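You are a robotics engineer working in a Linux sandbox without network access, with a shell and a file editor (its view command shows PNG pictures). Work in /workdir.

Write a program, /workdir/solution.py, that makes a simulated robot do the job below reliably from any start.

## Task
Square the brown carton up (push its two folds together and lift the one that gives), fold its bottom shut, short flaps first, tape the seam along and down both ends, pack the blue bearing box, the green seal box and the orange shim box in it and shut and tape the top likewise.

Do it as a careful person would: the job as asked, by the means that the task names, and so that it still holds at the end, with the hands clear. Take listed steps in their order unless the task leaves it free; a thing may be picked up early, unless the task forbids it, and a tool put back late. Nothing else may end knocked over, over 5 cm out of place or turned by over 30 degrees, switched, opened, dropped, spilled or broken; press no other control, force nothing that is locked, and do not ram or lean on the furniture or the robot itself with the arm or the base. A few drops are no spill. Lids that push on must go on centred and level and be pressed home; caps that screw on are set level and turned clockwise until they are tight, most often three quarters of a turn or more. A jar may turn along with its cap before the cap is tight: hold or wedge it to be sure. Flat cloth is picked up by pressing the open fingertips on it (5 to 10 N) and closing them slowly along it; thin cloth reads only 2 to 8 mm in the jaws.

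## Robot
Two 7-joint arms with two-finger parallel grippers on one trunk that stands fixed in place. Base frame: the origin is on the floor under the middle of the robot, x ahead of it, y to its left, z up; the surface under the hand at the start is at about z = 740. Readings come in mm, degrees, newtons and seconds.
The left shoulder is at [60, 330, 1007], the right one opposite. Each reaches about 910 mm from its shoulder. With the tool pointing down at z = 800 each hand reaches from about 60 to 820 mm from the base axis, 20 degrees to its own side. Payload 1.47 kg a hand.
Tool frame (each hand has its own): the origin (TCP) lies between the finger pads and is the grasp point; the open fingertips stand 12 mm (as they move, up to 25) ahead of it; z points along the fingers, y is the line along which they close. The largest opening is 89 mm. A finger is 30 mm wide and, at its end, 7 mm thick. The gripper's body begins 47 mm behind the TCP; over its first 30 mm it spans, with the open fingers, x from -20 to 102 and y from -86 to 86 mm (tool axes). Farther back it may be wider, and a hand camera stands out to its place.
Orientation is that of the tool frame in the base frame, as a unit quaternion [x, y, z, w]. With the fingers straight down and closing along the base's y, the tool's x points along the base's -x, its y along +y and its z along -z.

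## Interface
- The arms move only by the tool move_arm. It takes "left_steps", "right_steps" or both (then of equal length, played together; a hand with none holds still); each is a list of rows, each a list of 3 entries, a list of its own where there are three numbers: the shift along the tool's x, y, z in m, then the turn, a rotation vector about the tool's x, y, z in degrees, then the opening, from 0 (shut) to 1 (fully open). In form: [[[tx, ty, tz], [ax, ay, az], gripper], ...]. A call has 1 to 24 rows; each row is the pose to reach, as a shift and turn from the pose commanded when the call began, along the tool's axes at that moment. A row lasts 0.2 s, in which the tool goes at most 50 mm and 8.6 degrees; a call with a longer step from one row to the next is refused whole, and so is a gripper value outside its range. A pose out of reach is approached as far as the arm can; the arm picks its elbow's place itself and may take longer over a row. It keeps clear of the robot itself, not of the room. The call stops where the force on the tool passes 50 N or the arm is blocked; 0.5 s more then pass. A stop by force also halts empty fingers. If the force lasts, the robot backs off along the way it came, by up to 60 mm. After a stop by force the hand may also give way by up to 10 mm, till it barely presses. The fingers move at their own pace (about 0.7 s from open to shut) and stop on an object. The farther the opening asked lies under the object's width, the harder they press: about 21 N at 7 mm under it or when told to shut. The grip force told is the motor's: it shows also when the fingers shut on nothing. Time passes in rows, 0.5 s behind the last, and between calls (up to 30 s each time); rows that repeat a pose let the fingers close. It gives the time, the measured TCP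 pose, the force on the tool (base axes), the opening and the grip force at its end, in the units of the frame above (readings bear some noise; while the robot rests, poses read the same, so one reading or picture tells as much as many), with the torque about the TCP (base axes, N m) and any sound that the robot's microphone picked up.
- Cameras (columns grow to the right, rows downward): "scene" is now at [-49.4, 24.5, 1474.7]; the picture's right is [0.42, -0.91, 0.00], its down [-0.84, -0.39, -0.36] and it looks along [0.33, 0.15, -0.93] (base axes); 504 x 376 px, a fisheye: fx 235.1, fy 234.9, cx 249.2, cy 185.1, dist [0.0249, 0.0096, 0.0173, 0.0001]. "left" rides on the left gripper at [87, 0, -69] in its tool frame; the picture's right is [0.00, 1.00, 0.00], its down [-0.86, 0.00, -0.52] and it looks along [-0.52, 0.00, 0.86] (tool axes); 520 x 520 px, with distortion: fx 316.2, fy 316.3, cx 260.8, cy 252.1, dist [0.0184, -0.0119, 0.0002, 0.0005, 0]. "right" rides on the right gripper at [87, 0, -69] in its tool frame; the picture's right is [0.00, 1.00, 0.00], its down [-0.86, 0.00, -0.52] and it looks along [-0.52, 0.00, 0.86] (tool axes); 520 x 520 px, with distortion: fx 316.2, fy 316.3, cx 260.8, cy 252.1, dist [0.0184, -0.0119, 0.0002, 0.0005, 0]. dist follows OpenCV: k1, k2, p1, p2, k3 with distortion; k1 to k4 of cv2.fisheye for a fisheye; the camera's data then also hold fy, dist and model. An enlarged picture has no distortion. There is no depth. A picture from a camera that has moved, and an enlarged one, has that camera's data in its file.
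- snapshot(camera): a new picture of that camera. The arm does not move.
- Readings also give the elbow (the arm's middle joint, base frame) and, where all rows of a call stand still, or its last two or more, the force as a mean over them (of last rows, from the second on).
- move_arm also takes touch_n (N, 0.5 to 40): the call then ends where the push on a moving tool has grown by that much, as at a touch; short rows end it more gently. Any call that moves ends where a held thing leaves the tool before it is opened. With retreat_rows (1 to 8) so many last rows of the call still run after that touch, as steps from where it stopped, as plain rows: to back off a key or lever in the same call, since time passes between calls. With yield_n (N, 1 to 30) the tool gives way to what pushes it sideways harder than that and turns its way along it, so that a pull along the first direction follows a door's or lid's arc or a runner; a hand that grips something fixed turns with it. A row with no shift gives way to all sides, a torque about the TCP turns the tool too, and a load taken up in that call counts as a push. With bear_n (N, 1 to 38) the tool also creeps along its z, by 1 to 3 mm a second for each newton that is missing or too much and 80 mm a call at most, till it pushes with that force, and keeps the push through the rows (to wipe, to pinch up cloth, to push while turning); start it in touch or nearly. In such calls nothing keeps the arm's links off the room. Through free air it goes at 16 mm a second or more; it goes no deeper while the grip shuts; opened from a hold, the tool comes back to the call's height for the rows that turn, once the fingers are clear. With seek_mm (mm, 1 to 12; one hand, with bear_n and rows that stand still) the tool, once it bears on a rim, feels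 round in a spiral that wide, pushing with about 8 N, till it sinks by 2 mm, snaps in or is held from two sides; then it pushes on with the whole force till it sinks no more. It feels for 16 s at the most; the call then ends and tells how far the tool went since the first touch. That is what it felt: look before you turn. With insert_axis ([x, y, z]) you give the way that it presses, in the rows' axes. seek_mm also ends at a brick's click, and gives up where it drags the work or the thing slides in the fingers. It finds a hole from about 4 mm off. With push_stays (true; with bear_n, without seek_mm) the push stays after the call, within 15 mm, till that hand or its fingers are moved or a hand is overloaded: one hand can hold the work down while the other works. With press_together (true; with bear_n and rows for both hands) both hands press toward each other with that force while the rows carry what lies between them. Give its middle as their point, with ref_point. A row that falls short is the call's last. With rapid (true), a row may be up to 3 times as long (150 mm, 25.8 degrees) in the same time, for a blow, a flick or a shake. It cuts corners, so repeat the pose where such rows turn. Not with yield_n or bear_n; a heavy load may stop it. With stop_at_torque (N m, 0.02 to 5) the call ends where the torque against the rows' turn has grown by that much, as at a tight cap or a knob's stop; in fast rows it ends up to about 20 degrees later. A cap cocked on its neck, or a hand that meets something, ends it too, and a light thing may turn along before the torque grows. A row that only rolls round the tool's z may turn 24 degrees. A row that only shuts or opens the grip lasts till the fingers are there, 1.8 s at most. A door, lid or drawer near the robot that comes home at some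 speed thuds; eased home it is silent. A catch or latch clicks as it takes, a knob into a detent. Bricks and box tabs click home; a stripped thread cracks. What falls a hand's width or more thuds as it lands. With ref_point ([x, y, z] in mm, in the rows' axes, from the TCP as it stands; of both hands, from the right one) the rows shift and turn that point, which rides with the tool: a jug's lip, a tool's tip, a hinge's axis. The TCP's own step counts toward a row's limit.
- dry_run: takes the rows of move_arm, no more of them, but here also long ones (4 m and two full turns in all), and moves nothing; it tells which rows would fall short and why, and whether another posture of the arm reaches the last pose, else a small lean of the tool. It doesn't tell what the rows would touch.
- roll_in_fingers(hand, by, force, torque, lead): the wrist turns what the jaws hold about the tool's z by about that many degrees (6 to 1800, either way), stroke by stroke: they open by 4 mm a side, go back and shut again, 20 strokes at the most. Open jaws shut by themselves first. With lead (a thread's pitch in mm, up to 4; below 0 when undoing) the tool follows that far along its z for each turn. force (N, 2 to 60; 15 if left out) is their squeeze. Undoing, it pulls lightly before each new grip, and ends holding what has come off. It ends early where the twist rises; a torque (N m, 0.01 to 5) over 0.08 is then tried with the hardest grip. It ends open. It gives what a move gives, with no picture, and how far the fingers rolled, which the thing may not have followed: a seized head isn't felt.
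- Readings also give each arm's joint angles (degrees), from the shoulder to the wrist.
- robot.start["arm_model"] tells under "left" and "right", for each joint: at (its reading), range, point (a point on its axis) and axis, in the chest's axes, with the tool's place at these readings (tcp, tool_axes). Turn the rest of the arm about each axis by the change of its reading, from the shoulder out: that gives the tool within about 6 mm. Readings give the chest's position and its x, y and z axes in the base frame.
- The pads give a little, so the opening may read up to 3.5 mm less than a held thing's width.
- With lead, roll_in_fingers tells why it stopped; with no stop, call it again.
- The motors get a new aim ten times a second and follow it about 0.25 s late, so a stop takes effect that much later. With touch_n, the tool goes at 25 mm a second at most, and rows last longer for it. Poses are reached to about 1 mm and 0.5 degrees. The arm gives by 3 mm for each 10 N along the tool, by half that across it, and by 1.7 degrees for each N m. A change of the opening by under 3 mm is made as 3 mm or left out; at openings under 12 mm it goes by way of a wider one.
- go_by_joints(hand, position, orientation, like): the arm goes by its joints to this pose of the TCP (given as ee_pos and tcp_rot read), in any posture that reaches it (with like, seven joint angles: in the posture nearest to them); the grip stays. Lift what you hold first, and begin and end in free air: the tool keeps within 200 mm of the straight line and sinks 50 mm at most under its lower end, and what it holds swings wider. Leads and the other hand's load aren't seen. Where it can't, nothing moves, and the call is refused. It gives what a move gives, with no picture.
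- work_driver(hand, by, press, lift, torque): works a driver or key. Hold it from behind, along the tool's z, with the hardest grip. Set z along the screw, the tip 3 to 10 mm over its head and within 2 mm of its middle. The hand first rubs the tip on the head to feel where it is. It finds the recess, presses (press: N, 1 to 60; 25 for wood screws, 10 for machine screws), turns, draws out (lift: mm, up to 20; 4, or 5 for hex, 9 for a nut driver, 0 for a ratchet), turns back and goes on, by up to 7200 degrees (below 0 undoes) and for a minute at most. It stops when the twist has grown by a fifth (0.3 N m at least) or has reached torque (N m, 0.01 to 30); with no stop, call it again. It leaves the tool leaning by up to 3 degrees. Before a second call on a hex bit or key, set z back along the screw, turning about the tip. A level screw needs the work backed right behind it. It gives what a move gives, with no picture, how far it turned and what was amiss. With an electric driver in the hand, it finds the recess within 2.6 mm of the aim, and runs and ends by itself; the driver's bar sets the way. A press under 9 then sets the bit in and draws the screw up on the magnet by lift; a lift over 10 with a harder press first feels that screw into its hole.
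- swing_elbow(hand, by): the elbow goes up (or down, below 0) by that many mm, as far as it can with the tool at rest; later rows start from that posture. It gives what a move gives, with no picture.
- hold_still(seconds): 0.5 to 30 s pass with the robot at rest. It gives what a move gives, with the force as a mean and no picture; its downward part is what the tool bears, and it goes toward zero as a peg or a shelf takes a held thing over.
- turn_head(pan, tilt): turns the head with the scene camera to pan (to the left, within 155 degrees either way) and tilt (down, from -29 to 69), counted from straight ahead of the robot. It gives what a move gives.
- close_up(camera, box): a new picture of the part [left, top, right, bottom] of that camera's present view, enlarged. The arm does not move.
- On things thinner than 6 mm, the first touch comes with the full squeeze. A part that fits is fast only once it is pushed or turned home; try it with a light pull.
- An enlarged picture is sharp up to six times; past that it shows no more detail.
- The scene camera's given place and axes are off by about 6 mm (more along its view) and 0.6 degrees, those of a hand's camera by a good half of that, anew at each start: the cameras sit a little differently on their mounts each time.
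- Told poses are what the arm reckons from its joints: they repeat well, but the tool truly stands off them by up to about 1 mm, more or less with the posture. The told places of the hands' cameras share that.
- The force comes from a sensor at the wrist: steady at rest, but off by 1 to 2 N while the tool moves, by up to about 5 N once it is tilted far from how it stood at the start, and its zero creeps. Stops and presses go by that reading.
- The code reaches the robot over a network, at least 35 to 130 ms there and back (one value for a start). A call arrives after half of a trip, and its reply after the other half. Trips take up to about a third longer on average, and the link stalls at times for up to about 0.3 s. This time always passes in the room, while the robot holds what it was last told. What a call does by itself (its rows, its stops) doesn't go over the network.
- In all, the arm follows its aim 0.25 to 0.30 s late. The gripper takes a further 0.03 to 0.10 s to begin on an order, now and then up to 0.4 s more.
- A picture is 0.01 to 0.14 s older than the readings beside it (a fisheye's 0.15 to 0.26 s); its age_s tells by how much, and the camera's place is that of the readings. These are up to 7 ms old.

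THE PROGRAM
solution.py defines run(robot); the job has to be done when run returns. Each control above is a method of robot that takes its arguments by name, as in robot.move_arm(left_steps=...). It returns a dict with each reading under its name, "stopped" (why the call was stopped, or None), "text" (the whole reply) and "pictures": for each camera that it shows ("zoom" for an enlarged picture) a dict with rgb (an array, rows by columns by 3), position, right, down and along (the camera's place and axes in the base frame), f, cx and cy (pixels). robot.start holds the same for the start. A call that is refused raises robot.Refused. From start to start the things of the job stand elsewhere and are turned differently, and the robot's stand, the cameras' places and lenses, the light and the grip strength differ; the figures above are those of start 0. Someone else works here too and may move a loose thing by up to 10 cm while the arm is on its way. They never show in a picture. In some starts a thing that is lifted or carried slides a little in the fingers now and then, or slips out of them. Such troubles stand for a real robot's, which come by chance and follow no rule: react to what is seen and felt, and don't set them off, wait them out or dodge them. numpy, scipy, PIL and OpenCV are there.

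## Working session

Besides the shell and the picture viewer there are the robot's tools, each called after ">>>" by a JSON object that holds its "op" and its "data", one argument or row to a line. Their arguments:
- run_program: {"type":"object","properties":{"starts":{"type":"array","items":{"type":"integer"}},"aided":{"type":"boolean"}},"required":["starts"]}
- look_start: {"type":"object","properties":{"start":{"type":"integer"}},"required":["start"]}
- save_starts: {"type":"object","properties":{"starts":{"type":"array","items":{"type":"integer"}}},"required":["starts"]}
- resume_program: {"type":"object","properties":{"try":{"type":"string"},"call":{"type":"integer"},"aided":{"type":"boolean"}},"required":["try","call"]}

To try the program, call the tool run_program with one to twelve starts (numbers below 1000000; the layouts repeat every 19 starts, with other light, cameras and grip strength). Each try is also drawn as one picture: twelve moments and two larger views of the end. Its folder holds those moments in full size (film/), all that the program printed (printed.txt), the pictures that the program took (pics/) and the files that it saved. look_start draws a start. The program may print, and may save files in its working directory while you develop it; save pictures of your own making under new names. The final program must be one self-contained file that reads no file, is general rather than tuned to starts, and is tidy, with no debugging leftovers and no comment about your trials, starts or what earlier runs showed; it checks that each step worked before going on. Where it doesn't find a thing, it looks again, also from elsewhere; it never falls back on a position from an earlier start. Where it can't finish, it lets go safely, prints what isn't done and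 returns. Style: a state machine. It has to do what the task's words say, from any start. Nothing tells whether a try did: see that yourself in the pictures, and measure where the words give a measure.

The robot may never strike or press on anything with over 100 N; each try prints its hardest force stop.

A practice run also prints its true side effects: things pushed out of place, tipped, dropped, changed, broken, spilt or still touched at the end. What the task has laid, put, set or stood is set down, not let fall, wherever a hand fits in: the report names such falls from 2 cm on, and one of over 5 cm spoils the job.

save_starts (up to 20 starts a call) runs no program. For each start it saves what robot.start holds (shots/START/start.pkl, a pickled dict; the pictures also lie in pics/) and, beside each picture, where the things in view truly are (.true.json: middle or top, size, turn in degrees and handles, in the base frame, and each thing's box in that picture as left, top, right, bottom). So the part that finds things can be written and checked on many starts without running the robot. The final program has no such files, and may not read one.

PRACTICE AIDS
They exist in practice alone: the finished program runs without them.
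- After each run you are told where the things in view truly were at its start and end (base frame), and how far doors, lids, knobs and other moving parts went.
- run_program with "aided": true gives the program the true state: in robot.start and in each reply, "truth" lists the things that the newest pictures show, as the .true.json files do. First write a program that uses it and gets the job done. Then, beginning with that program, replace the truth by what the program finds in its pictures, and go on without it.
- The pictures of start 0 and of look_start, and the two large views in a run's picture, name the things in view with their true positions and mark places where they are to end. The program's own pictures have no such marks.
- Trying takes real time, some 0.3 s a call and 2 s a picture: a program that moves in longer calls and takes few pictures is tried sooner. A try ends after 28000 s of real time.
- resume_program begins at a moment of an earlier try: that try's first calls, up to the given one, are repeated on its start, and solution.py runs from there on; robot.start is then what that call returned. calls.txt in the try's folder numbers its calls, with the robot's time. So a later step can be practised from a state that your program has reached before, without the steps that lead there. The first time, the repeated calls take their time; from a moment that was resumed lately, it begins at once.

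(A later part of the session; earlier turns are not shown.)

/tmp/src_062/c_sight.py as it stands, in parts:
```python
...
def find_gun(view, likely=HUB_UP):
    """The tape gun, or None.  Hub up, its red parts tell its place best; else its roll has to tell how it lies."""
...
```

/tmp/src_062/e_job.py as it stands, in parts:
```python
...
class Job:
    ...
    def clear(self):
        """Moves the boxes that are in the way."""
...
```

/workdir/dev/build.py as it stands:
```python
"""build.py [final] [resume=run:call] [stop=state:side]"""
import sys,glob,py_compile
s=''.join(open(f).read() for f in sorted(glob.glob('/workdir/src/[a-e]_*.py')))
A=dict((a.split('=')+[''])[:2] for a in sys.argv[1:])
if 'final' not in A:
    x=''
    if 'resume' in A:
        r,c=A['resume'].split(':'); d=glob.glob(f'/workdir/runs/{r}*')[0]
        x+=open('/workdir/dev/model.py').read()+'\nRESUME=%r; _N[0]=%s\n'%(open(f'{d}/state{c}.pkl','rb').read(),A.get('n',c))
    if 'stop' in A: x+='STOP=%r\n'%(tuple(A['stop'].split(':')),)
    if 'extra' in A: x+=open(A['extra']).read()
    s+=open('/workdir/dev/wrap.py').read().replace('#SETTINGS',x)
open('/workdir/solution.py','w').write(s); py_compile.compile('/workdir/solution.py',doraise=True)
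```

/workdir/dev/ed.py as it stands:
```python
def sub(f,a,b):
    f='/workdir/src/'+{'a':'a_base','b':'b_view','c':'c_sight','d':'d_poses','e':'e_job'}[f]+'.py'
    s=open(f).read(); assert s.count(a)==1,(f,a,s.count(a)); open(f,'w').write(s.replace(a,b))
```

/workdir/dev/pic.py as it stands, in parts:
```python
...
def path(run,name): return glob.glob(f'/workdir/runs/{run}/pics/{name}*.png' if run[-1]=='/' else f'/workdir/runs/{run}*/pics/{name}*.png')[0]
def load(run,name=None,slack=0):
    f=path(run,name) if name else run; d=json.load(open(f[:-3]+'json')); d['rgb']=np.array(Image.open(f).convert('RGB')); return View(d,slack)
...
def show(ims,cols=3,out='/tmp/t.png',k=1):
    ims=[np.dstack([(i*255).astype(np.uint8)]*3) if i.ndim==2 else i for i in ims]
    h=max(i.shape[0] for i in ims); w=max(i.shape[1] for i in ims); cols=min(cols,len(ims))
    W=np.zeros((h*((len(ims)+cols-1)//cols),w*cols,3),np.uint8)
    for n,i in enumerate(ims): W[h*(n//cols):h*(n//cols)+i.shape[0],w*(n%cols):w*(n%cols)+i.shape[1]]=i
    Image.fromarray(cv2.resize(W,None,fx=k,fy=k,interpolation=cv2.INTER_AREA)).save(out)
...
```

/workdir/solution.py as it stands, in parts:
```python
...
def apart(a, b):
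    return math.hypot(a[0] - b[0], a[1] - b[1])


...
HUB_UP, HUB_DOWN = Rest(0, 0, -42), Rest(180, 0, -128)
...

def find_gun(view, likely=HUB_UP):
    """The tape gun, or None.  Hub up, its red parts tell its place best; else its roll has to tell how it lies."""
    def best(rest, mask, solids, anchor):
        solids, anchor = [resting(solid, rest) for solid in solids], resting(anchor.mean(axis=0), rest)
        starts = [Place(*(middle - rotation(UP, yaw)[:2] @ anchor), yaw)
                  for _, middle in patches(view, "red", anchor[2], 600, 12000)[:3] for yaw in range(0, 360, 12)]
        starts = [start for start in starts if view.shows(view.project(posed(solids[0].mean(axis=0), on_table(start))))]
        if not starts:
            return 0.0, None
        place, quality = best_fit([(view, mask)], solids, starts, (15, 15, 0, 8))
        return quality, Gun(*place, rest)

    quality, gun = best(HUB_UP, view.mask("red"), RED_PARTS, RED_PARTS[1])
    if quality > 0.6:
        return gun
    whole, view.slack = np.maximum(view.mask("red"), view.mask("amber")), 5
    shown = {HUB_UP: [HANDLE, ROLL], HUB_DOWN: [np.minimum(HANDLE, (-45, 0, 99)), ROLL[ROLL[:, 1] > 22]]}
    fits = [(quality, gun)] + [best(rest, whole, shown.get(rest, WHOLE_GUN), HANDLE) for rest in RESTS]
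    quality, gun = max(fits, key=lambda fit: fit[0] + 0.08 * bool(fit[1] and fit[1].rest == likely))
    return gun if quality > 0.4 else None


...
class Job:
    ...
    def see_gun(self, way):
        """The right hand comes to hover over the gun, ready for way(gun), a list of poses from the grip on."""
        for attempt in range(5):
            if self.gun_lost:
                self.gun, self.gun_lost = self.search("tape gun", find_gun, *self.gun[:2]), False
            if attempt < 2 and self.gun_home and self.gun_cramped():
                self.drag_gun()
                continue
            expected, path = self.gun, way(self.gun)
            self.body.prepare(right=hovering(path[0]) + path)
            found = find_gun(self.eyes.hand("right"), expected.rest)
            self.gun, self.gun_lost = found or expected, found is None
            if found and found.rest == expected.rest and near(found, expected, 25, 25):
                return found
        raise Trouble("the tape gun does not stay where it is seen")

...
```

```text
truly, at the start (base frame, mm): brown carton middle [603.0, -71.0, 742.0], turned -89.0 degrees; blue bearing box middle [460.0, 271.0, 758.0], turned -137.0 degrees; brown carton inside top [561.0, -72.0, 818.0], turned -89.0 degrees; green seal box middle [624.0, 149.0, 750.0], turned 150.0 degrees; orange shim box middle [592.0, 276.0, 752.0], turned 139.0 degrees; brown carton back bottom flap middle [519.0, -223.0, 751.0], turned to 0.0 degrees (shut 90.0, open 0.0); brown carton front bottom flap middle [516.0, -73.0, 742.0], turned to 0.0 degrees (shut 90.0, open 0.0); brown carton left bottom flap middle [520.0, -38.0, 748.0], turned to 0.0 degrees (shut 90.0, open 0.0); brown carton back wall middle [605.0, -221.0, 751.0],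 turned to 178.0 degrees (shut 90.0, open 0.0); brown carton left wall middle [602.0, -36.0, 748.0], turned to 2.0 degrees (shut 90.0, open 0.0); brown carton back top flap middle [691.0, -220.0, 751.0], turned to 0.0 degrees (shut 90.0, open 0.0); brown carton front top flap middle [689.0, -70.0, 742.0], turned to 0.0 degrees (shut 90.0, open 0.0); brown carton left top flap middle [685.0, -35.0, 748.0], turned to 0.0 degrees (shut 90.0, open 0.0); red tape gun middle [624.0, -440.0, 769.0], turned 30.0 degrees
truly, at the end (base frame, mm): brown carton middle [421.0, -66.0, 864.0], turned -59.0 degrees; blue bearing box middle [460.0, 271.0, 758.0], turned -137.0 degrees; brown carton inside top [487.0, -27.0, 906.0], turned -59.0 degrees; green seal box middle [649.0, 361.0, 750.0], turned 0.0 degrees; orange shim box middle [592.0, 276.0, 752.0], turned 139.0 degrees; brown carton right bottom flap middle [526.0, -91.0, 908.0], turned to 89.7 degrees (shut 90.0, open 0.0); brown carton left bottom flap middle [450.0, 35.0, 906.0], turned to 92.6 degrees (shut 90.0, open 0.0); brown carton left wall middle [431.0, 68.0, 864.0], turned to 89.2 degrees (shut 90.0, open 0.0); brown carton right wall middle [545.0, -124.0, 864.0], turned to 89.2 degrees (shut 90.0, open 0.0); brown carton front bottom flap middle [448.0, -51.0, 935.0], turned to 53.2 degrees (shut 90.0, open 0.0); brown carton back bottom flap middle [528.0, -5.0, 935.0], turned to 53.2 degrees (shut 90.0, open 0.0); brown carton left top flap middle [431.0, 68.0, 782.0], turned to -0.0 degrees (shut 90.0, open 0.0); brown carton right top flap middle [545.0, -124.0, 782.0], turned to 0.0 degrees (shut 90.0, open 0.0); brown carton back wall middle [555.0, 10.0, 864.0], turned to 90.8 degrees (shut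 90.0, open 0.0); brown carton back top flap middle [554.0, 10.0, 778.0], turned to 0.8 degrees (shut 90.0, open 0.0); brown carton front top flap middle [422.0, -66.0, 778.0], turned to 0.8 degrees (shut 90.0, open 0.0)
truly, parts that move: brown carton back bottom flap turns from 90 (shut) to 0 (open) degrees: 0 at the start, 0 to 90.3 on the way, 53.2 at the end; brown carton front bottom flap turns from 90 (shut) to 0 (open) degrees: 0 at the start, 0 to 90.3 on the way, 53.2 at the end; brown carton left bottom flap turns from 90 (shut) to 0 (open) degrees: 0 at the start, 0 to 153.2 on the way, 92.6 at the end; brown carton back wall turns from 90 (shut) to 0 (open) degrees: 178 at the start, 45.5 to 178 on the way, 90.8 at the end; brown carton left wall turns from 90 (shut) to 0 (open) degrees: 2 at the start, 2 to 134.5 on the way, 89.2 at the end; brown carton back top flap turns from 90 (shut) to 0 (open) degrees: 0 at the start, 0 to 1.4 on the way, 0.8 at the end; brown carton front top flap turns from 90 (shut) to 0 (open) degrees: 0 at the start, 0 to 1.1 on the way, 0.8 at the end; brown carton left top flap turns from 90 (shut) to 0 (open) degrees: 0 at the start, 0 to 0 on the way, -0 at the end

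start 8: the program ran to its end; ended at 895 s after 445 calls; force stops 0; side effects: none; picture: runs/062_start8/film.png
truly, at the start (base frame, mm): brown carton middle [628.0, 0.0, 742.0], turned -109.0 degrees; blue bearing box middle [638.0, 174.0, 758.0], turned 8.0 degrees; brown carton inside top [588.0, 14.0, 818.0], turned -109.0 degrees; green seal box middle [739.0, 250.0, 750.0], turned 32.0 degrees; orange shim box middle [563.0, 217.0, 752.0], turned 98.0 degrees; brown carton back bottom flap middle [499.0, -114.0, 751.0], turned to 0.0 degrees (shut 90.0, open 0.0); brown carton right bottom flap middle [491.0, -149.0, 744.0], turned to -0.0 degrees (shut 90.0, open 0.0); brown carton back wall middle [581.0, -142.0, 751.0], turned to 178.0 degrees (shut 90.0, open 0.0); brown carton front bottom flap middle [546.0, 28.0, 742.0], turned to 0.0 degrees (shut 90.0, open 0.0); brown carton left bottom flap middle [561.0, 60.0, 748.0], turned to 0.0 degrees (shut 90.0, open 0.0); brown carton left wall middle [639.0, 34.0, 748.0], turned to 2.0 degrees (shut 90.0, open 0.0); brown carton back top flap middle [662.0, -169.0, 751.0], turned to 0.0 degrees (shut 90.0, open 0.0); brown carton front top flap middle [710.0, -27.0, 742.0], turned to 0.0 degrees (shut 90.0, open 0.0); brown carton left top flap middle [718.0, 7.0, 748.0], turned to 0.0 degrees (shut 90.0, open 0.0); red tape gun middle [642.0, -345.0, 769.0], turned -4.0 degrees
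truly, at the end (base frame, mm): brown carton middle [420.0, -57.0, 864.0], turned -58.0 degrees; blue bearing box middle [579.0, 321.0, 758.0], turned 0.0 degrees; brown carton inside top [485.0, -16.0, 906.0], turned -58.0 degrees; green seal box middle [739.0, 250.0, 750.0], turned 32.0 degrees; orange shim box middle [563.0, 217.0, 752.0], turned 98.0 degrees; brown carton left bottom flap middle [446.0, 42.0, 908.0], turned to 90.6 degrees (shut 90.0, open 0.0); brown carton left wall middle [427.0, 75.0, 864.0], turned to 87.4 degrees (shut 90.0, open 0.0); brown carton right bottom flap middle [527.0, -80.0, 908.0], turned to 90.1 degrees (shut 90.0, open 0.0); brown carton right wall middle [546.0, -114.0, 864.0], turned to 87.4 degrees (shut 90.0, open 0.0); brown carton front bottom flap middle [446.0, -41.0, 935.0], turned to 53.3 degrees (shut 90.0, open 0.0); brown carton back bottom flap middle [527.0, 3.0, 935.0], turned to 53.3 degrees (shut 90.0, open 0.0); brown carton left top flap middle [427.0, 75.0, 782.0], turned to 0.0 degrees (shut 90.0, open 0.0); brown carton right top flap middle [546.0, -114.0, 782.0], turned to 0.0 degrees (shut 90.0, open 0.0); brown carton back wall middle [553.0, 19.0, 864.0], turned to 92.6 degrees (shut 90.0, open 0.0); brown carton front top flap middle [420.0, -57.0, 778.0], turned to 0.3 degrees (shut 90.0, open 0.0); brown carton back top flap middle [552.0, 19.0, 778.0], turned to 1.4 degrees (shut 90.0, open 0.0)
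truly, parts that move: brown carton back bottom flap turns from 90 (shut) to 0 (open) degrees: 0 at the start, 0 to 90.3 on the way, 53.3 at the end; brown carton right bottom flap turns from 90 (shut) to 0 (open) degrees: -0 at the start, -0 to 149.3 on the way, 90.1 at the end; brown carton back wall turns from 90 (shut) to 0 (open) degrees: 178 at the start, 45.2 to 178 on the way, 92.6 at the end; brown carton front bottom flap turns from 90 (shut) to 0 (open) degrees: 0 at the start, 0 to 90.4 on the way, 53.3 at the end; brown carton left bottom flap turns from 90 (shut) to 0 (open) degrees: 0 at the start, 0 to 150.1 on the way, 90.6 at the end; brown carton left wall turns from 90 (shut) to 0 (open) degrees: 2 at the start, 2 to 134.8 on the way, 87.4 at the end; brown carton back top flap turns from 90 (shut) to 0 (open) degrees: 0 at the start, 0 to 1.5 on the way, 1.4 at the end; brown carton front top flap turns from 90 (shut) to 0 (open) degrees: 0 at the start, 0 to 0.8 on the way, 0.3 at the end

start 10: the program ran to its end; ended at 957 s after 484 calls; force stops 0; side effects: none; picture: runs/062_start10/film.png
truly, at the start (base frame, mm): blue bearing box middle [468.0, 260.0, 758.0], turned -16.0 degrees; brown carton inside top [625.0, 14.0, 818.0], turned -175.0 degrees; green seal box middle [560.0, 262.0, 750.0], turned -2.0 degrees; orange shim box middle [446.0, 172.0, 752.0], turned -180.0 degrees; brown carton back top flap middle [487.0, -127.0, 751.0], turned to 0.0 degrees (shut 90.0, open 0.0); brown carton right top flap middle [452.0, -126.0, 744.0], turned to -0.0 degrees (shut 90.0, open 0.0); brown carton back wall middle [480.0, -41.0, 751.0], turned to 178.0 degrees (shut 90.0, open 0.0); brown carton right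 wall middle [444.0, -44.0, 744.0], turned to 2.0 degrees (shut 90.0, open 0.0); brown carton right bottom flap middle [438.0, 39.0, 744.0], turned to -0.0 degrees (shut 90.0, open 0.0); brown carton back bottom flap middle [472.0, 45.0, 751.0], turned to 0.0 degrees (shut 90.0, open 0.0); brown carton front top flap middle [636.0, -114.0, 742.0], turned to 0.0 degrees (shut 90.0, open 0.0); brown carton left top flap middle [671.0, -107.0, 748.0], turned to 0.0 degrees (shut 90.0, open 0.0); brown carton left wall middle [664.0, -25.0, 748.0], turned to 2.0 degrees (shut 90.0, open 0.0); brown carton front bottom flap middle [622.0, 58.0, 742.0], turned to 0.0 degrees (shut 90.0, open 0.0); brown carton left bottom flap middle [657.0, 57.0, 748.0], turned to 0.0 degrees (shut 90.0, open 0.0); red tape gun middle [564.0, -451.0, 769.0], turned 10.0 degrees
truly, at the end (base frame, mm): brown carton middle [421.0, -66.0, 864.0], turned -59.0 degrees; blue bearing box middle [468.0, 260.0, 758.0], turned -16.0 degrees; brown carton inside top [487.0, -27.0, 906.0], turned -59.0 degrees; green seal box middle [560.0, 262.0, 750.0], turned -2.0 degrees; orange shim box middle [531.0, 350.0, 752.0], turned 180.0 degrees; brown carton left bottom flap middle [450.0, 35.0, 907.0], turned to 91.5 degrees (shut 90.0, open 0.0); brown carton right bottom flap middle [526.0, -91.0, 908.0], turned to 90.6 degrees (shut 90.0, open 0.0); brown carton left wall middle [431.0, 68.0, 864.0], turned to 88.9 degrees (shut 90.0, open 0.0); brown carton right wall middle [546.0, -124.0, 864.0], turned to 88.9 degrees (shut 90.0, open 0.0); brown carton front bottom flap middle [448.0, -50.0, 935.0], turned to 53.3 degrees (shut 90.0, open 0.0); brown carton back bottom flap middle [528.0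, -5.0, 935.0], turned to 53.2 degrees (shut 90.0, open 0.0); brown carton left top flap middle [431.0, 68.0, 782.0], turned to -0.0 degrees (shut 90.0, open 0.0); brown carton right top flap middle [545.0, -124.0, 782.0], turned to 0.0 degrees (shut 90.0, open 0.0); brown carton back wall middle [555.0, 11.0, 864.0], turned to 91.1 degrees (shut 90.0, open 0.0); brown carton front top flap middle [422.0, -66.0, 778.0], turned to 0.5 degrees (shut 90.0, open 0.0); brown carton back top flap middle [554.0, 10.0, 778.0], turned to 1.2 degrees (shut 90.0, open 0.0)
truly, parts that move: brown carton back top flap turns from 90 (shut) to 0 (open) degrees: 0 at the start, 0 to 1.6 on the way, 1.2 at the end; brown carton right top flap turns from 90 (shut) to 0 (open) degrees: -0 at the start, -0.2 to -0 on the way, 0 at the end; brown carton back wall turns from 90 (shut) to 0 (open) degrees: 178 at the start, 46 to 178 on the way, 91.1 at the end; brown carton right wall turns from 90 (shut) to 0 (open) degrees: 2 at the start, 2 to 134 on the way, 88.9 at the end; brown carton right bottom flap turns from 90 (shut) to 0 (open) degrees: -0 at the start, -0.2 to 150.2 on the way, 90.6 at the end; brown carton back bottom flap turns from 90 (shut) to 0 (open) degrees: 0 at the start, 0 to 90.3 on the way, 53.2 at the end; brown carton front top flap turns from 90 (shut) to 0 (open) degrees: 0 at the start, 0 to 1.4 on the way, 0.5 at the end; brown carton left top flap turns from 90 (shut) to 0 (open) degrees: 0 at the start, 0 to 0 on the way, -0 at the end
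park_gun: what the right hand held has slipped out

start 12: the program ran to its end; ended at 1174 s after 552 calls; force stops 0; side effects: none; picture: runs/062_start12/film.png
truly, at the start (base frame, mm): brown carton middle [534.0, -51.0, 742.0], turned -95.0 degrees; blue bearing box middle [511.0, 130.0, 758.0], turned 89.0 degrees; brown carton inside top [492.0, -48.0, 818.0], turned -95.0 degrees; green seal box middle [433.0, 217.0, 750.0], turned 10.0 degrees; orange shim box middle [718.0, 233.0, 752.0], turned 6.0 degrees; brown carton back bottom flap middle [435.0, -193.0, 751.0], turned to 0.0 degrees (shut 90.0, open 0.0); brown carton back wall middle [521.0, -201.0, 751.0], turned to 178.0 degrees (shut 90.0, open 0.0); brown carton front bottom flap middle [448.0, -44.0, 742.0], turned to 0.0 degrees (shut 90.0, open 0.0); brown carton left bottom flap middle [455.0, -9.0, 748.0], turned to 0.0 degrees (shut 90.0, open 0.0); brown carton back top flap middle [607.0, -208.0, 751.0], turned to 0.0 degrees (shut 90.0, open 0.0); brown carton left wall middle [537.0, -17.0, 748.0], turned to 2.0 degrees (shut 90.0, open 0.0); brown carton front top flap middle [620.0, -59.0, 742.0], turned to 0.0 degrees (shut 90.0, open 0.0); brown carton left top flap middle [620.0, -24.0, 748.0], turned to 0.0 degrees (shut 90.0, open 0.0); red tape gun middle [617.0, -420.0, 769.0], turned -11.0 degrees
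truly, at the end (base frame, mm): brown carton middle [422.0, -66.0, 864.0], turned -59.0 degrees; blue bearing box middle [560.0, 240.0, 758.0], turned 90.0 degrees; brown carton inside top [488.0, -27.0, 906.0], turned -59.0 degrees; green seal box middle [433.0, 217.0, 750.0], turned 10.0 degrees; orange shim box middle [718.0, 233.0, 752.0], turned 6.0 degrees; brown carton left bottom flap middle [451.0, 35.0, 908.0], turned to 89.9 degrees (shut 90.0, open 0.0); brown carton right bottom flap middle [527.0, -91.0, 907.0], turned to 92.3 degrees (shut 90.0, open 0.0); brown carton left wall middle [432.0, 68.0, 864.0], turned to 89.1 degrees (shut 90.0, open 0.0); brown carton right wall middle [546.0, -124.0, 864.0], turned to 89.1 degrees (shut 90.0, open 0.0); brown carton front bottom flap middle [449.0, -50.0, 935.0], turned to 53.2 degrees (shut 90.0, open 0.0); brown carton back bottom flap middle [529.0, -5.0, 935.0], turned to 53.1 degrees (shut 90.0, open 0.0); brown carton left top flap middle [432.0, 68.0, 782.0], turned to -0.0 degrees (shut 90.0, open 0.0); brown carton right top flap middle [546.0, -124.0, 782.0], turned to -0.7 degrees (shut 90.0, open 0.0); brown carton back wall middle [556.0, 11.0, 864.0], turned to 90.9 degrees (shut 90.0, open 0.0); brown carton front top flap middle [423.0, -66.0, 778.0], turned to 0.6 degrees (shut 90.0, open 0.0); brown carton back top flap middle [555.0, 10.0, 778.0], turned to 0.6 degrees (shut 90.0, open 0.0)
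truly, parts that move: brown carton back bottom flap turns from 90 (shut) to 0 (open) degrees: 0 at the start, 0 to 90.3 on the way, 53.1 at the end; brown carton back wall turns from 90 (shut) to 0 (open) degrees: 178 at the start, 45.5 to 178 on the way, 90.9 at the end; brown carton front bottom flap turns from 90 (shut) to 0 (open) degrees: 0 at the start, 0 to 90.3 on the way, 53.2 at the end; brown carton left bottom flap turns from 90 (shut) to 0 (open) degrees: 0 at the start, 0 to 148.6 on the way, 89.9 at the end; brown carton back top flap turns from 90 (shut) to 0 (open) degrees: 0 at the start, 0 to 1.3 on the way, 0.6 at the end; brown carton left wall turns from 90 (shut) to 0 (open) degrees: 2 at the start, 2 to 134.5 on the way, 89.1 at the end; brown carton front top flap turns from 90 (shut) to 0 (open) degrees: 0 at the start, 0 to 1.1 on the way, 0.6 at the end; brown carton left top flap turns from 90 (shut) to 0 (open) degrees: 0 at the start, 0 to 0 on the way, -0 at the end
letting go: what the right hand held has slipped out
park_gun: the tape gun does not stay where it is seen
park_gun: the tape gun does not stay where it is seen
park_gun: the tape gun does not stay where it is seen
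```

```bash
cd /workdir && for d in runs/062_*; do echo $d $(grep -c INJECT $d/log.txt) $(grep RESULT $d/log.txt | awk '{print $4":"$5}' | tr '\n' ' '); done; grep -E "TROUBLE|INJECT|RESULT|find red" runs/062_start12/log.txt | cut -c1-130 | head -70 | tail -58
```

```text
runs/062_start0 6 None:127 None:133 None:129 None:134 None:127 None:160
runs/062_start1 6 None:129 None:170 None:128 None:129 None:120 None:117
runs/062_start10 6 None:94 None:92 None:121 None:130 None:158 None:120
runs/062_start12 5 None:160 None:130 None:141 None:88 None:134 None:290
runs/062_start2 6 None:174 None:155 None:140 None:155 None:141 None:206
runs/062_start3 6 None:133 None:136 None:174 None:173 None:156 None:130
runs/062_start4 6 None:123 None:188 None:136 None:138 None:158 None:130
runs/062_start5 6 None:86 None:168 None:90 None:135 None:122 None:133
runs/062_start6 6 None:131 None:132 None:131 None:127 None:129 None:128
runs/062_start8 6 None:130 None:110 None:117 None:106 None:123 None:74
196 INJECT lift_gun (623,-425,1029)
199 TROUBLE what the right hand held has slipped out
205   find red tape (664,-329,58) (0, 0, -42) (635,-326,789,84,90)
207   find red tape (635,-327,84) (-90, 20.5, -85) (635,-326,789,84,90)
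209   find red tape (635,-327,84) (-90, 20.5, -85) (635,-326,789,84,90)
218   find red tape (595,-535,-5) (0, 0, -42) (591,-535,769,-5,0)
220   find red tape (590,-535,-5) (0, 0, -42) (591,-535,769,-5,0)
229   find red tape (590,-482,60) (0, 0, -42) (591,-481,769,60,0)
246 RESULT 1 None 130
251   find red tape (590,-480,60) (0, 0, -42) (591,-481,769,60,0)
258 INJECT lift_gun (636,-352,1077)
261 TROUBLE what the right hand held has slipped out
267   find red tape (529,-288,61) (180, 0, -128) (529,-293,767,64,176)
269   find red tape (529,-294,63) (180, 0, -128) (529,-293,767,64,176)
282   find red tape (563,-477,61) (0, 0, -42) (562,-476,769,61,0)
284   find red tape (562,-476,61) (0, 0, -42) (562,-476,769,61,0)
293   find red tape (590,-482,60) (0, 0, -42) (590,-482,769,60,0)
310 RESULT 2 None 141
315   find red tape (589,-480,60) (0, 0, -42) (590,-482,769,60,0)
321 INJECT lift_gun (589,-508,864)
324 TROUBLE what the right hand held has slipped out
331   find red tape (645,-519,44) (0, 0, -42) (642,-519,769,44,0)
333   find red tape (642,-519,44) (0, 0, -42) (642,-519,769,44,0)
342   find red tape (590,-482,60) (0, 0, -42) (590,-482,769,60,0)
359 RESULT 3 None 88
364   find red tape (589,-480,60) (0, 0, -42) (590,-482,769,60,0)
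374 TROUBLE stopped (right hand): the held thing left the tool; the commanded pose is now the measured one
383   find red tape (693,-386,123) (-90, 20.5, -85) (692,-389,789,123,90)
385   find red tape (692,-389,123) (-90, 20.5, -85) (692,-389,789,123,90)
395   find red tape (591,-423,120) (0, 0, -42) (588,-424,769,119,0)
397   find red tape (586,-424,119) (0, 0, -42) (588,-424,769,119,0)
407   find red tape (589,-484,60) (0, 0, -42) (589,-483,769,60,0)
423 RESULT 4 None 134
428   find red tape (588,-482,60) (0, 0, -42) (589,-483,769,60,0)
435 INJECT lift_gun (612,-457,981)
438 TROUBLE what the right hand held has slipped out
445   find red tape (661,-337,130) (0, 0, -42) (645,-343,827,69,90)
447   find red tape (295,-408,-174) (0, 0, -42) (645,-343,827,69,90)
449   find red tape None  (645,-343,827,69,90)
452   find red tape (661,-338,129) (0, 0, -42) (645,-343,827,69,90)
454   find red tape (301,-402,-175) (0, 0, -42) (645,-343,827,69,90)
456   find red tape None  (645,-343,827,69,90)
459   find red tape (661,-337,129) (0, 0, -42) (645,-343,827,69,90)
461   find red tape (298,-404,-175) (0, 0, -42) (645,-343,827,69,90)
461 TROUBLE the tape gun does not stay where it is seen
464   find red tape None  (645,-343,827,69,90)
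467   find red tape (661,-337,129) (0, 0, -42) (645,-343,827,69,90)
469   find red tape (298,-400,-176) (0, 0, -42) (645,-343,827,69,90)
471   find red tape None  (645,-343,827,69,90)
474   find red tape (661,-338,129) (0, 0, -42) (645,-343,827,69,90)
476   find red tape (298,-398,-177) (0, 0, -42) (645,-343,827,69,90)
478   find red tape None  (645,-343,827,69,90)
478 TROUBLE the tape gun does not stay where it is seen
481   find red tape (661,-338,129) (0, 0, -42) (645,-343,827,69,90)
483   find red tape (312,-432,-163) (0, 0, -42) (645,-343,827,69,90)
485   find red tape None  (645,-343,827,69,90)
488   find red tape (661,-337,130) (0, 0, -42) (645,-343,827,69,90)
490   find red tape (296,-411,-173) (0, 0, -42) (645,-343,827,69,90)
```

```bash
cd /workdir && grep -E "TROUBLE|INJECT|RESULT|find red" runs/062_start12/log.txt | cut -c1-130 | tail -n +71 | head -20; ls runs/062_start12/pics | awk -F_ '$1>=465 && $1<=500' | grep png | tr '\n' ' '; cat dev/pic.py
```

```text
492   find red tape None  (645,-343,827,69,90)
495   find red tape (660,-337,128) (0, 0, -42) (645,-343,827,69,90)
497   find red tape (297,-397,-176) (0, 0, -42) (645,-343,827,69,90)
497 TROUBLE the tape gun does not stay where it is seen
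500   find red tape None  (645,-343,827,69,90)
503   find red tape (661,-337,129) (0, 0, -42) (645,-343,827,69,90)
505   find red tape (296,-405,-174) (0, 0, -42) (645,-343,827,69,90)
507   find red tape None  (645,-343,827,69,90)
510   find red tape (668,-315,165) (0, 0, -42) (645,-343,827,69,90)
512   find red tape (646,-342,73) (-90, -51, -130) (645,-343,827,69,90)
514   find red tape (645,-343,69) (-90, -51, -130) (645,-343,827,69,90)
524   find red tape (531,-581,29) (0, 0, -42) (529,-579,769,28,0)
526   find red tape (528,-579,29) (0, 0, -42) (529,-579,769,28,0)
535   find red tape (590,-481,60) (0, 0, -42) (590,-481,769,60,0)
552 RESULT 5 None 290
473_left.png 474_right.png 480_right.png 484_right.png 497_zoom.png 499_right.png import sys,json,glob,pickle; sys.path.insert(0,'/workdir/dev')
from PIL import Image
_s=''.join(open(f).read() for f in sorted(glob.glob('/workdir/src/[a-e]_*.py'))); open('/tmp/all.py','w').write(_s); exec(compile(_s,'/tmp/all.py','exec'))
def path(run,name): return glob.glob(f'/workdir/runs/{run}/pics/{name}*.png' if run[-1]=='/' else f'/workdir/runs/{run}*/pics/{name}*.png')[0]
def load(run,name=None,slack=0):
    f=path(run,name) if name else run; d=json.load(open(f[:-3]+'json')); d['rgb']=np.array(Image.open(f).convert('RGB')); return View(d,slack)
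def draw(view,solids,pose,im=None,col=(0,255,0)):
    im=view.rgb.copy() if im is None else im
    pts,_=outline(view,solids,np.array(pose,float))
    if len(pts):
        for p in view.project(posed(pts,pose)): cv2.circle(im,tuple(int(round(x)) for x in p),1,col,-1)
    return im
def show(ims,cols=3,out='/tmp/t.png',k=1):
    ims=[np.dstack([(i*255).astype(np.uint8)]*3) if i.ndim==2 else i for i in ims]
    h=max(i.shape[0] for i in ims); w=max(i.shape[1] for i in ims); cols=min(cols,len(ims))
    W=np.zeros((h*((len(ims)+cols-1)//cols),w*cols,3),np.uint8)
    for n,i in enumerate(ims): W[h*(n//cols):h*(n//cols)+i.shape[0],w*(n%cols):w*(n%cols)+i.shape[1]]=i
    Image.fromarray(cv2.resize(W,None,fx=k,fy=k,interpolation=cv2.INTER_AREA)).save(out)
CAM=np.column_stack([[0,1,0],[-0.857,0,-0.515],[-0.515,0,0.857]])
def hand(run,name,slack=0):
    v=load(run,name,slack); d=f'/workdir/runs/{run}' if run[-1]=='/' else glob.glob(f'/workdir/runs/{run}*')[0]
    f=max(glob.glob(d+'/state*.pkl'),key=lambda f:int(f.split('state')[-1][:-4])); m=pickle.load(open(f,'rb'))[2]
    R=v.axes@CAM.T; h=name.split('_')[1]
    if h in m: v.position=v.position+R@(m[h]-[87,0,-69])
    return v
```

```bash
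cd /workdir && python3 -c "
exec(open('dev/pic.py').read())
vs=[load('062_start12/',n) for n in ('497_zoom','499_right','484_right')]
show([cv2.resize(v.rgb,(480,480)) for v in vs])
for v in vs[:2]:
    g=find_gun(v); print(g)
"; cat src/b_view.py | sed -n 1,131p
```

```text
Gun(x=np.float64(646.543890838725), y=np.float64(-345.39341420910375), yaw=np.float64(64.89401907884252), rest=Rest(roll=-90, pitch=-51, grip=-130))
Gun(x=np.float64(299.04699856198164), y=np.float64(-410.58693278008263), yaw=np.float64(-173.57420941192538), rest=Rest(roll=0, pitch=0, grip=-42))

# ---------------------------------------------------------------- pictures

def ramp(value, low, high):
    return np.clip((value - low) / (high - low), 0, 1).astype(np.float32)


class View:
    """A picture with its camera, and its colours against the table's grey."""

    def __init__(self, picture, slack=0.0):
        self.rgb = picture["rgb"]
        self.slack = slack      # how far a thing's size may seem off in it
        self.position = np.array(picture["position"], float)
        self.axes = np.column_stack([picture["right"], picture["down"], picture["along"]])
        self.focal = np.array([picture["f"], picture.get("fy", picture["f"])], float)
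        self.centre = np.array([picture["cx"], picture["cy"]], float)
        self.fisheye = picture.get("model") == "fisheye"
        self.dist = np.array(picture.get("dist", np.zeros(5)), float)
        light = np.log(cv2.GaussianBlur(self.rgb.astype(np.float32), (0, 0), 0.8) + 10)
        tint = light[..., ::2] - light[..., 1:2]
        usable, grey = tint[::4, ::4][(light[::4, ::4, 1] > 4) & (light[::4, ::4, 1] < 5.55)], np.zeros(2)
        for radius in (0.22, 0.12, 0.07, 0.05):
            alike = usable[np.linalg.norm(usable - grey, axis=1) < radius]
            grey = np.median(alike, axis=0) if len(alike) > 100 else grey
        self.light, self.red, self.blue = light.mean(axis=2), tint[..., 0] - grey[0], tint[..., 1] - grey[1]

    def project(self, points):
        local = (points - self.position) @ self.axes
        n = local[..., :2] / np.maximum(local[..., 2:], 10)
        r, k = np.linalg.norm(n, axis=-1, keepdims=True) + 1e-9, self.dist
        if self.fisheye:
            t = np.arctan(r)
            n = n / r * t * (1 + k[0] * t ** 2 + k[1] * t ** 4 + k[2] * t ** 6 + k[3] * t ** 8)
        else:
            r2 = np.minimum(r * r, 2.5)
            n = n * (1 + k[0] * r2 + k[1] * r2 * r2)
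        return n * self.focal + self.centre

    def on_level(self, pixels, z):
        K = np.array([[self.focal[0], 0, self.centre[0]], [0, self.focal[1], self.centre[1]], [0, 0, 1]])
        undistort = cv2.fisheye.undistortPoints if self.fisheye else cv2.undistortPoints
        n = undistort(np.asarray(pixels, float).reshape(-1, 1, 2), K, self.dist)[:, 0]
        rays = np.c_[n, np.ones(len(n))] @ self.axes.T
        return self.position + rays * (z - self.position[2]) / np.minimum(rays[:, 2:], -1e-3)

    def scale(self, point):
        """Pixels to the mm at a point."""
        return self.focal[0] / max(50, (point - self.position) @ self.axes[:, 2])

    def shows(self, pixels):
        return ((pixels > 1) & (pixels < np.array(self.rgb.shape[1::-1]) - 2)).all(axis=-1)

    def mask(self, colour):
        """From 0 to 1 for each pixel: how surely it has one of the COLOURS."""
        hues, strengths = np.degrees(np.arctan2(self.blue, self.red)), np.hypot(self.red, self.blue)
        return np.max([ramp(strengths, weak, strong) * ramp(np.abs(wrap(hues - hue)), spread + 6, spread)
                       for hue, spread, weak, strong in COLOURS[colour]], axis=0)


def sample(image, pixels):
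    flat = pixels.reshape(-1, pixels.shape[-2], 2).astype(np.float32)
    return cv2.remap(image, flat, None, cv2.INTER_LINEAR, borderMode=cv2.BORDER_REPLICATE).reshape(pixels.shape[:-1])


def block(xs, ys, zs):
    return np.array([(x, y, z) for x in xs for y in ys for z in zs], float)


def disc(x, y, radius, zs):
    return np.array([(x + radius * cos(a), y + radius * sin(a), z) for a in range(0, 360, 15) for z in zs])


def posed(points, poses):
    """Points of a model, set at each of the poses (x, y, z, yaw)."""
    poses = np.asarray(poses, float)[..., None, :]
    c, s = np.cos(np.radians(poses[..., 3])), np.sin(np.radians(poses[..., 3]))
    x, y, z = points.T
    return np.stack([c * x - s * y, s * x + c * y, z + 0 * c], axis=-1) + poses[..., :3]


def outline(view, solids, pose):
    """Model points on the rim of what convex solids cover in a picture, and the outward directions there."""
    cover = np.zeros(view.rgb.shape[:2], np.float32)
    points, normals = [], []
    for solid in solids:
        shape = view.project(posed(solid, pose))
        hull = cv2.convexHull(shape.astype(np.float32), returnPoints=False)[:, 0]
        cv2.fillConvexPoly(cover, np.round(shape[hull] * 8).astype(np.int32), 1, shift=3)
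        for a, b in zip(hull, np.roll(hull, -1)):
            side = shape[b] - shape[a]
            count = min(40, round(np.linalg.norm(side) / 4))
            points += [solid[a] + (solid[b] - solid[a]) * (i + 0.5) / count for i in range(count)]
            normals += [unit([side[1], -side[0]]) for _ in range(count)]
    if not points:
        return np.zeros((0, 3)), np.zeros((0, 2))
    points, normals = np.array(points), np.array(normals)
    beyond = view.project(posed(points, pose)) + 3 * normals
    keep = view.shows(beyond) & (sample(cover, beyond) < 0.5)
    return points[keep], normals[keep]


def fit(sights, solids, pose, span, rounds=5):
    """Moves a model, within `span` of a pose (x, y, z, yaw), till its outline lies on the rim of the masks.

    sights are pairs of a view and a mask. Returns the pose and how well it fits, from 0 to 1.
    """
    pose, span = np.array(pose, float), np.array(span, float)
    grid = np.array(np.meshgrid(*[np.linspace(-1, 1, 7) if s else [0] for s in span])).reshape(4, -1).T
    quality = 0.0
    for _ in range(rounds):
        poses = pose + grid * span
        total, count = np.zeros(len(poses)), 0
        for view, mask in sights:
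            points, normals = outline(view, solids, pose)
            if len(points):
                gap = max(1.5, max(span[0] / 3, view.slack) * view.scale(pose[:3]))
                soft, pixels = cv2.GaussianBlur(mask, (0, 0), gap / 2), view.project(posed(points, poses))
                total += (sample(soft, pixels - normals * gap) - sample(soft, pixels + normals * gap)).sum(axis=1)
                count += len(points)
        if count < 8:
            return pose, 0.0
        pose, quality, span = poses[total.argmax()], total.max() / count, span / 2.2
    return pose, quality


def blobs(mask, join):
    """The convex hulls of a mask's patches, largest first; patches nearer than `join` pixels count as one."""
    solid = cv2.morphologyEx((mask > 0.5).astype(np.uint8), cv2.MORPH_CLOSE, np.ones((join, join), np.uint8))
    contours = cv2.findContours(solid, cv2.RETR_EXTERNAL, cv2.CHAIN_APPROX_NONE)[0]
    return sorted((cv2.convexHull(c)[:, 0] for c in contours if len(c) > 8), key=cv2.contourArea, reverse=True)
```

View /tmp/t.png

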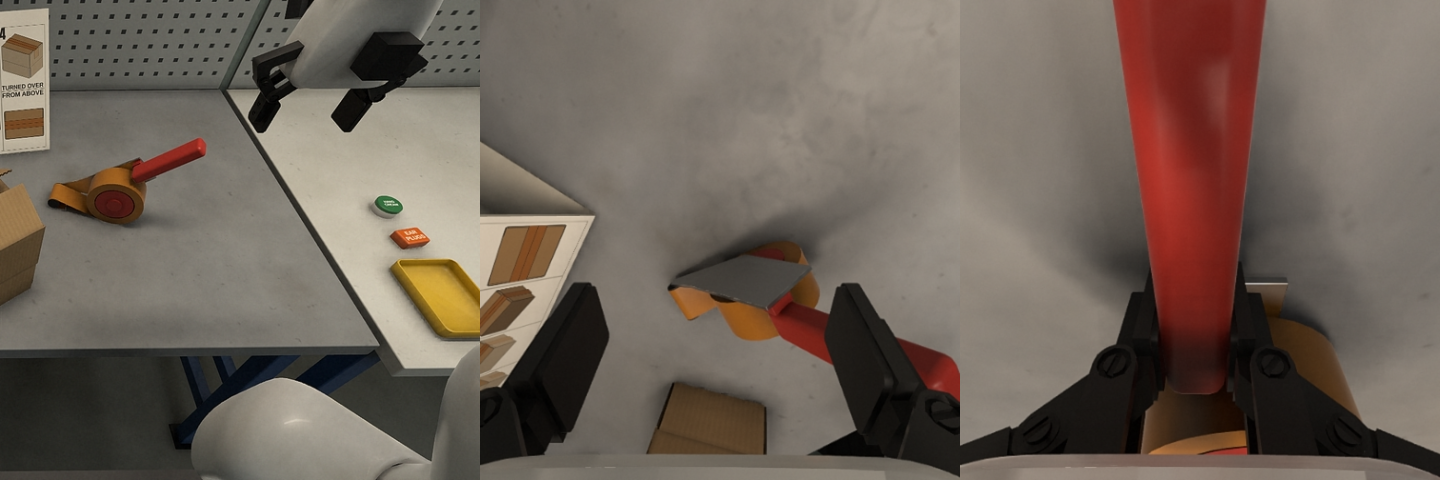

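```bash
cd /workdir && cat > /tmp/q.py <<'E'
exec(open('dev/pic.py').read())
import os
_bf=best_fit; Q=[]
def best_fit(*a):
    r=_bf(*a); Q.append(round(float(r[1]),2)); return r
_p=patches
def test(f,slack):
    Q.clear(); v=load(f,None,slack); g=find_gun(v); t=[t for t in json.load(open(f[:-3]+'true.json')) if 'gun' in t['name']] if os.path.exists(f[:-3]+'true.json') else None
    print(f[-30:],g and (round(g.x),round(g.y),round(g.yaw),tuple(g.rest)),Q)
test('runs/062_start12/pics/497_zoom.png',5); test('runs/062_start12/pics/499_right.png',0)
for d in sorted(glob.glob('runs/062_*')):
    f=sorted(glob.glob(d+'/pics/*zoom.png'))[0]; test(f,5)
E
python3 /tmp/q.py
```

```text
/062_start12/pics/497_zoom.png (663, -343, 130, (0, 0, -42)) [0.55, 0.33, 0.21, 0.28, 0.49, 0.61, 0.26]
062_start12/pics/499_right.png (299, -411, -174, (0, 0, -42)) [0.23, 0.55, 0.43, 0.53, 0.41, 0.44, 0.55]
s/062_start0/pics/006_zoom.png (509, -497, 14, (0, 0, -42)) [0.89]
s/062_start1/pics/006_zoom.png (595, -300, 20, (0, 0, -42)) [0.9]
/062_start10/pics/006_zoom.png (576, -463, 9, (0, 0, -42)) [0.89]
/062_start12/pics/006_zoom.png (621, -423, -10, (0, 0, -42)) [0.91]
s/062_start2/pics/006_zoom.png (600, -416, -2, (0, 0, -42)) [0.9]
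s/062_start3/pics/006_zoom.png (525, -396, 33, (0, 0, -42)) [0.89]
s/062_start4/pics/006_zoom.png (527, -328, 7, (0, 0, -42)) [0.89]
s/062_start5/pics/006_zoom.png (628, -417, -11, (0, 0, -42)) [0.91]
s/062_start6/pics/006_zoom.png (620, -447, 30, (0, 0, -42)) [0.88]
s/062_start8/pics/006_zoom.png (641, -343, -4, (0, 0, -42)) [0.91]
```

```bash
cd /workdir && cat > /tmp/e64.py <<'E'
exec(open('dev/ed.py').read())
sub('c','def find_gun(view, likely=HUB_UP):','def find_gun(view, likely=None):')
sub('e','''            self.gun, self.gun_lost = found or expected, found is None
''','''            self.gun_lost = found is None or apart(found, expected) > 200
            self.gun = expected if self.gun_lost else found
''')
E
python3 /tmp/e64.py && python3 dev/build.py final && cp -r src /tmp/src_063 && grep -n "059\|start [0-9]\|trial\|earlier run" solution.py | head
```

```text
(no output)
```

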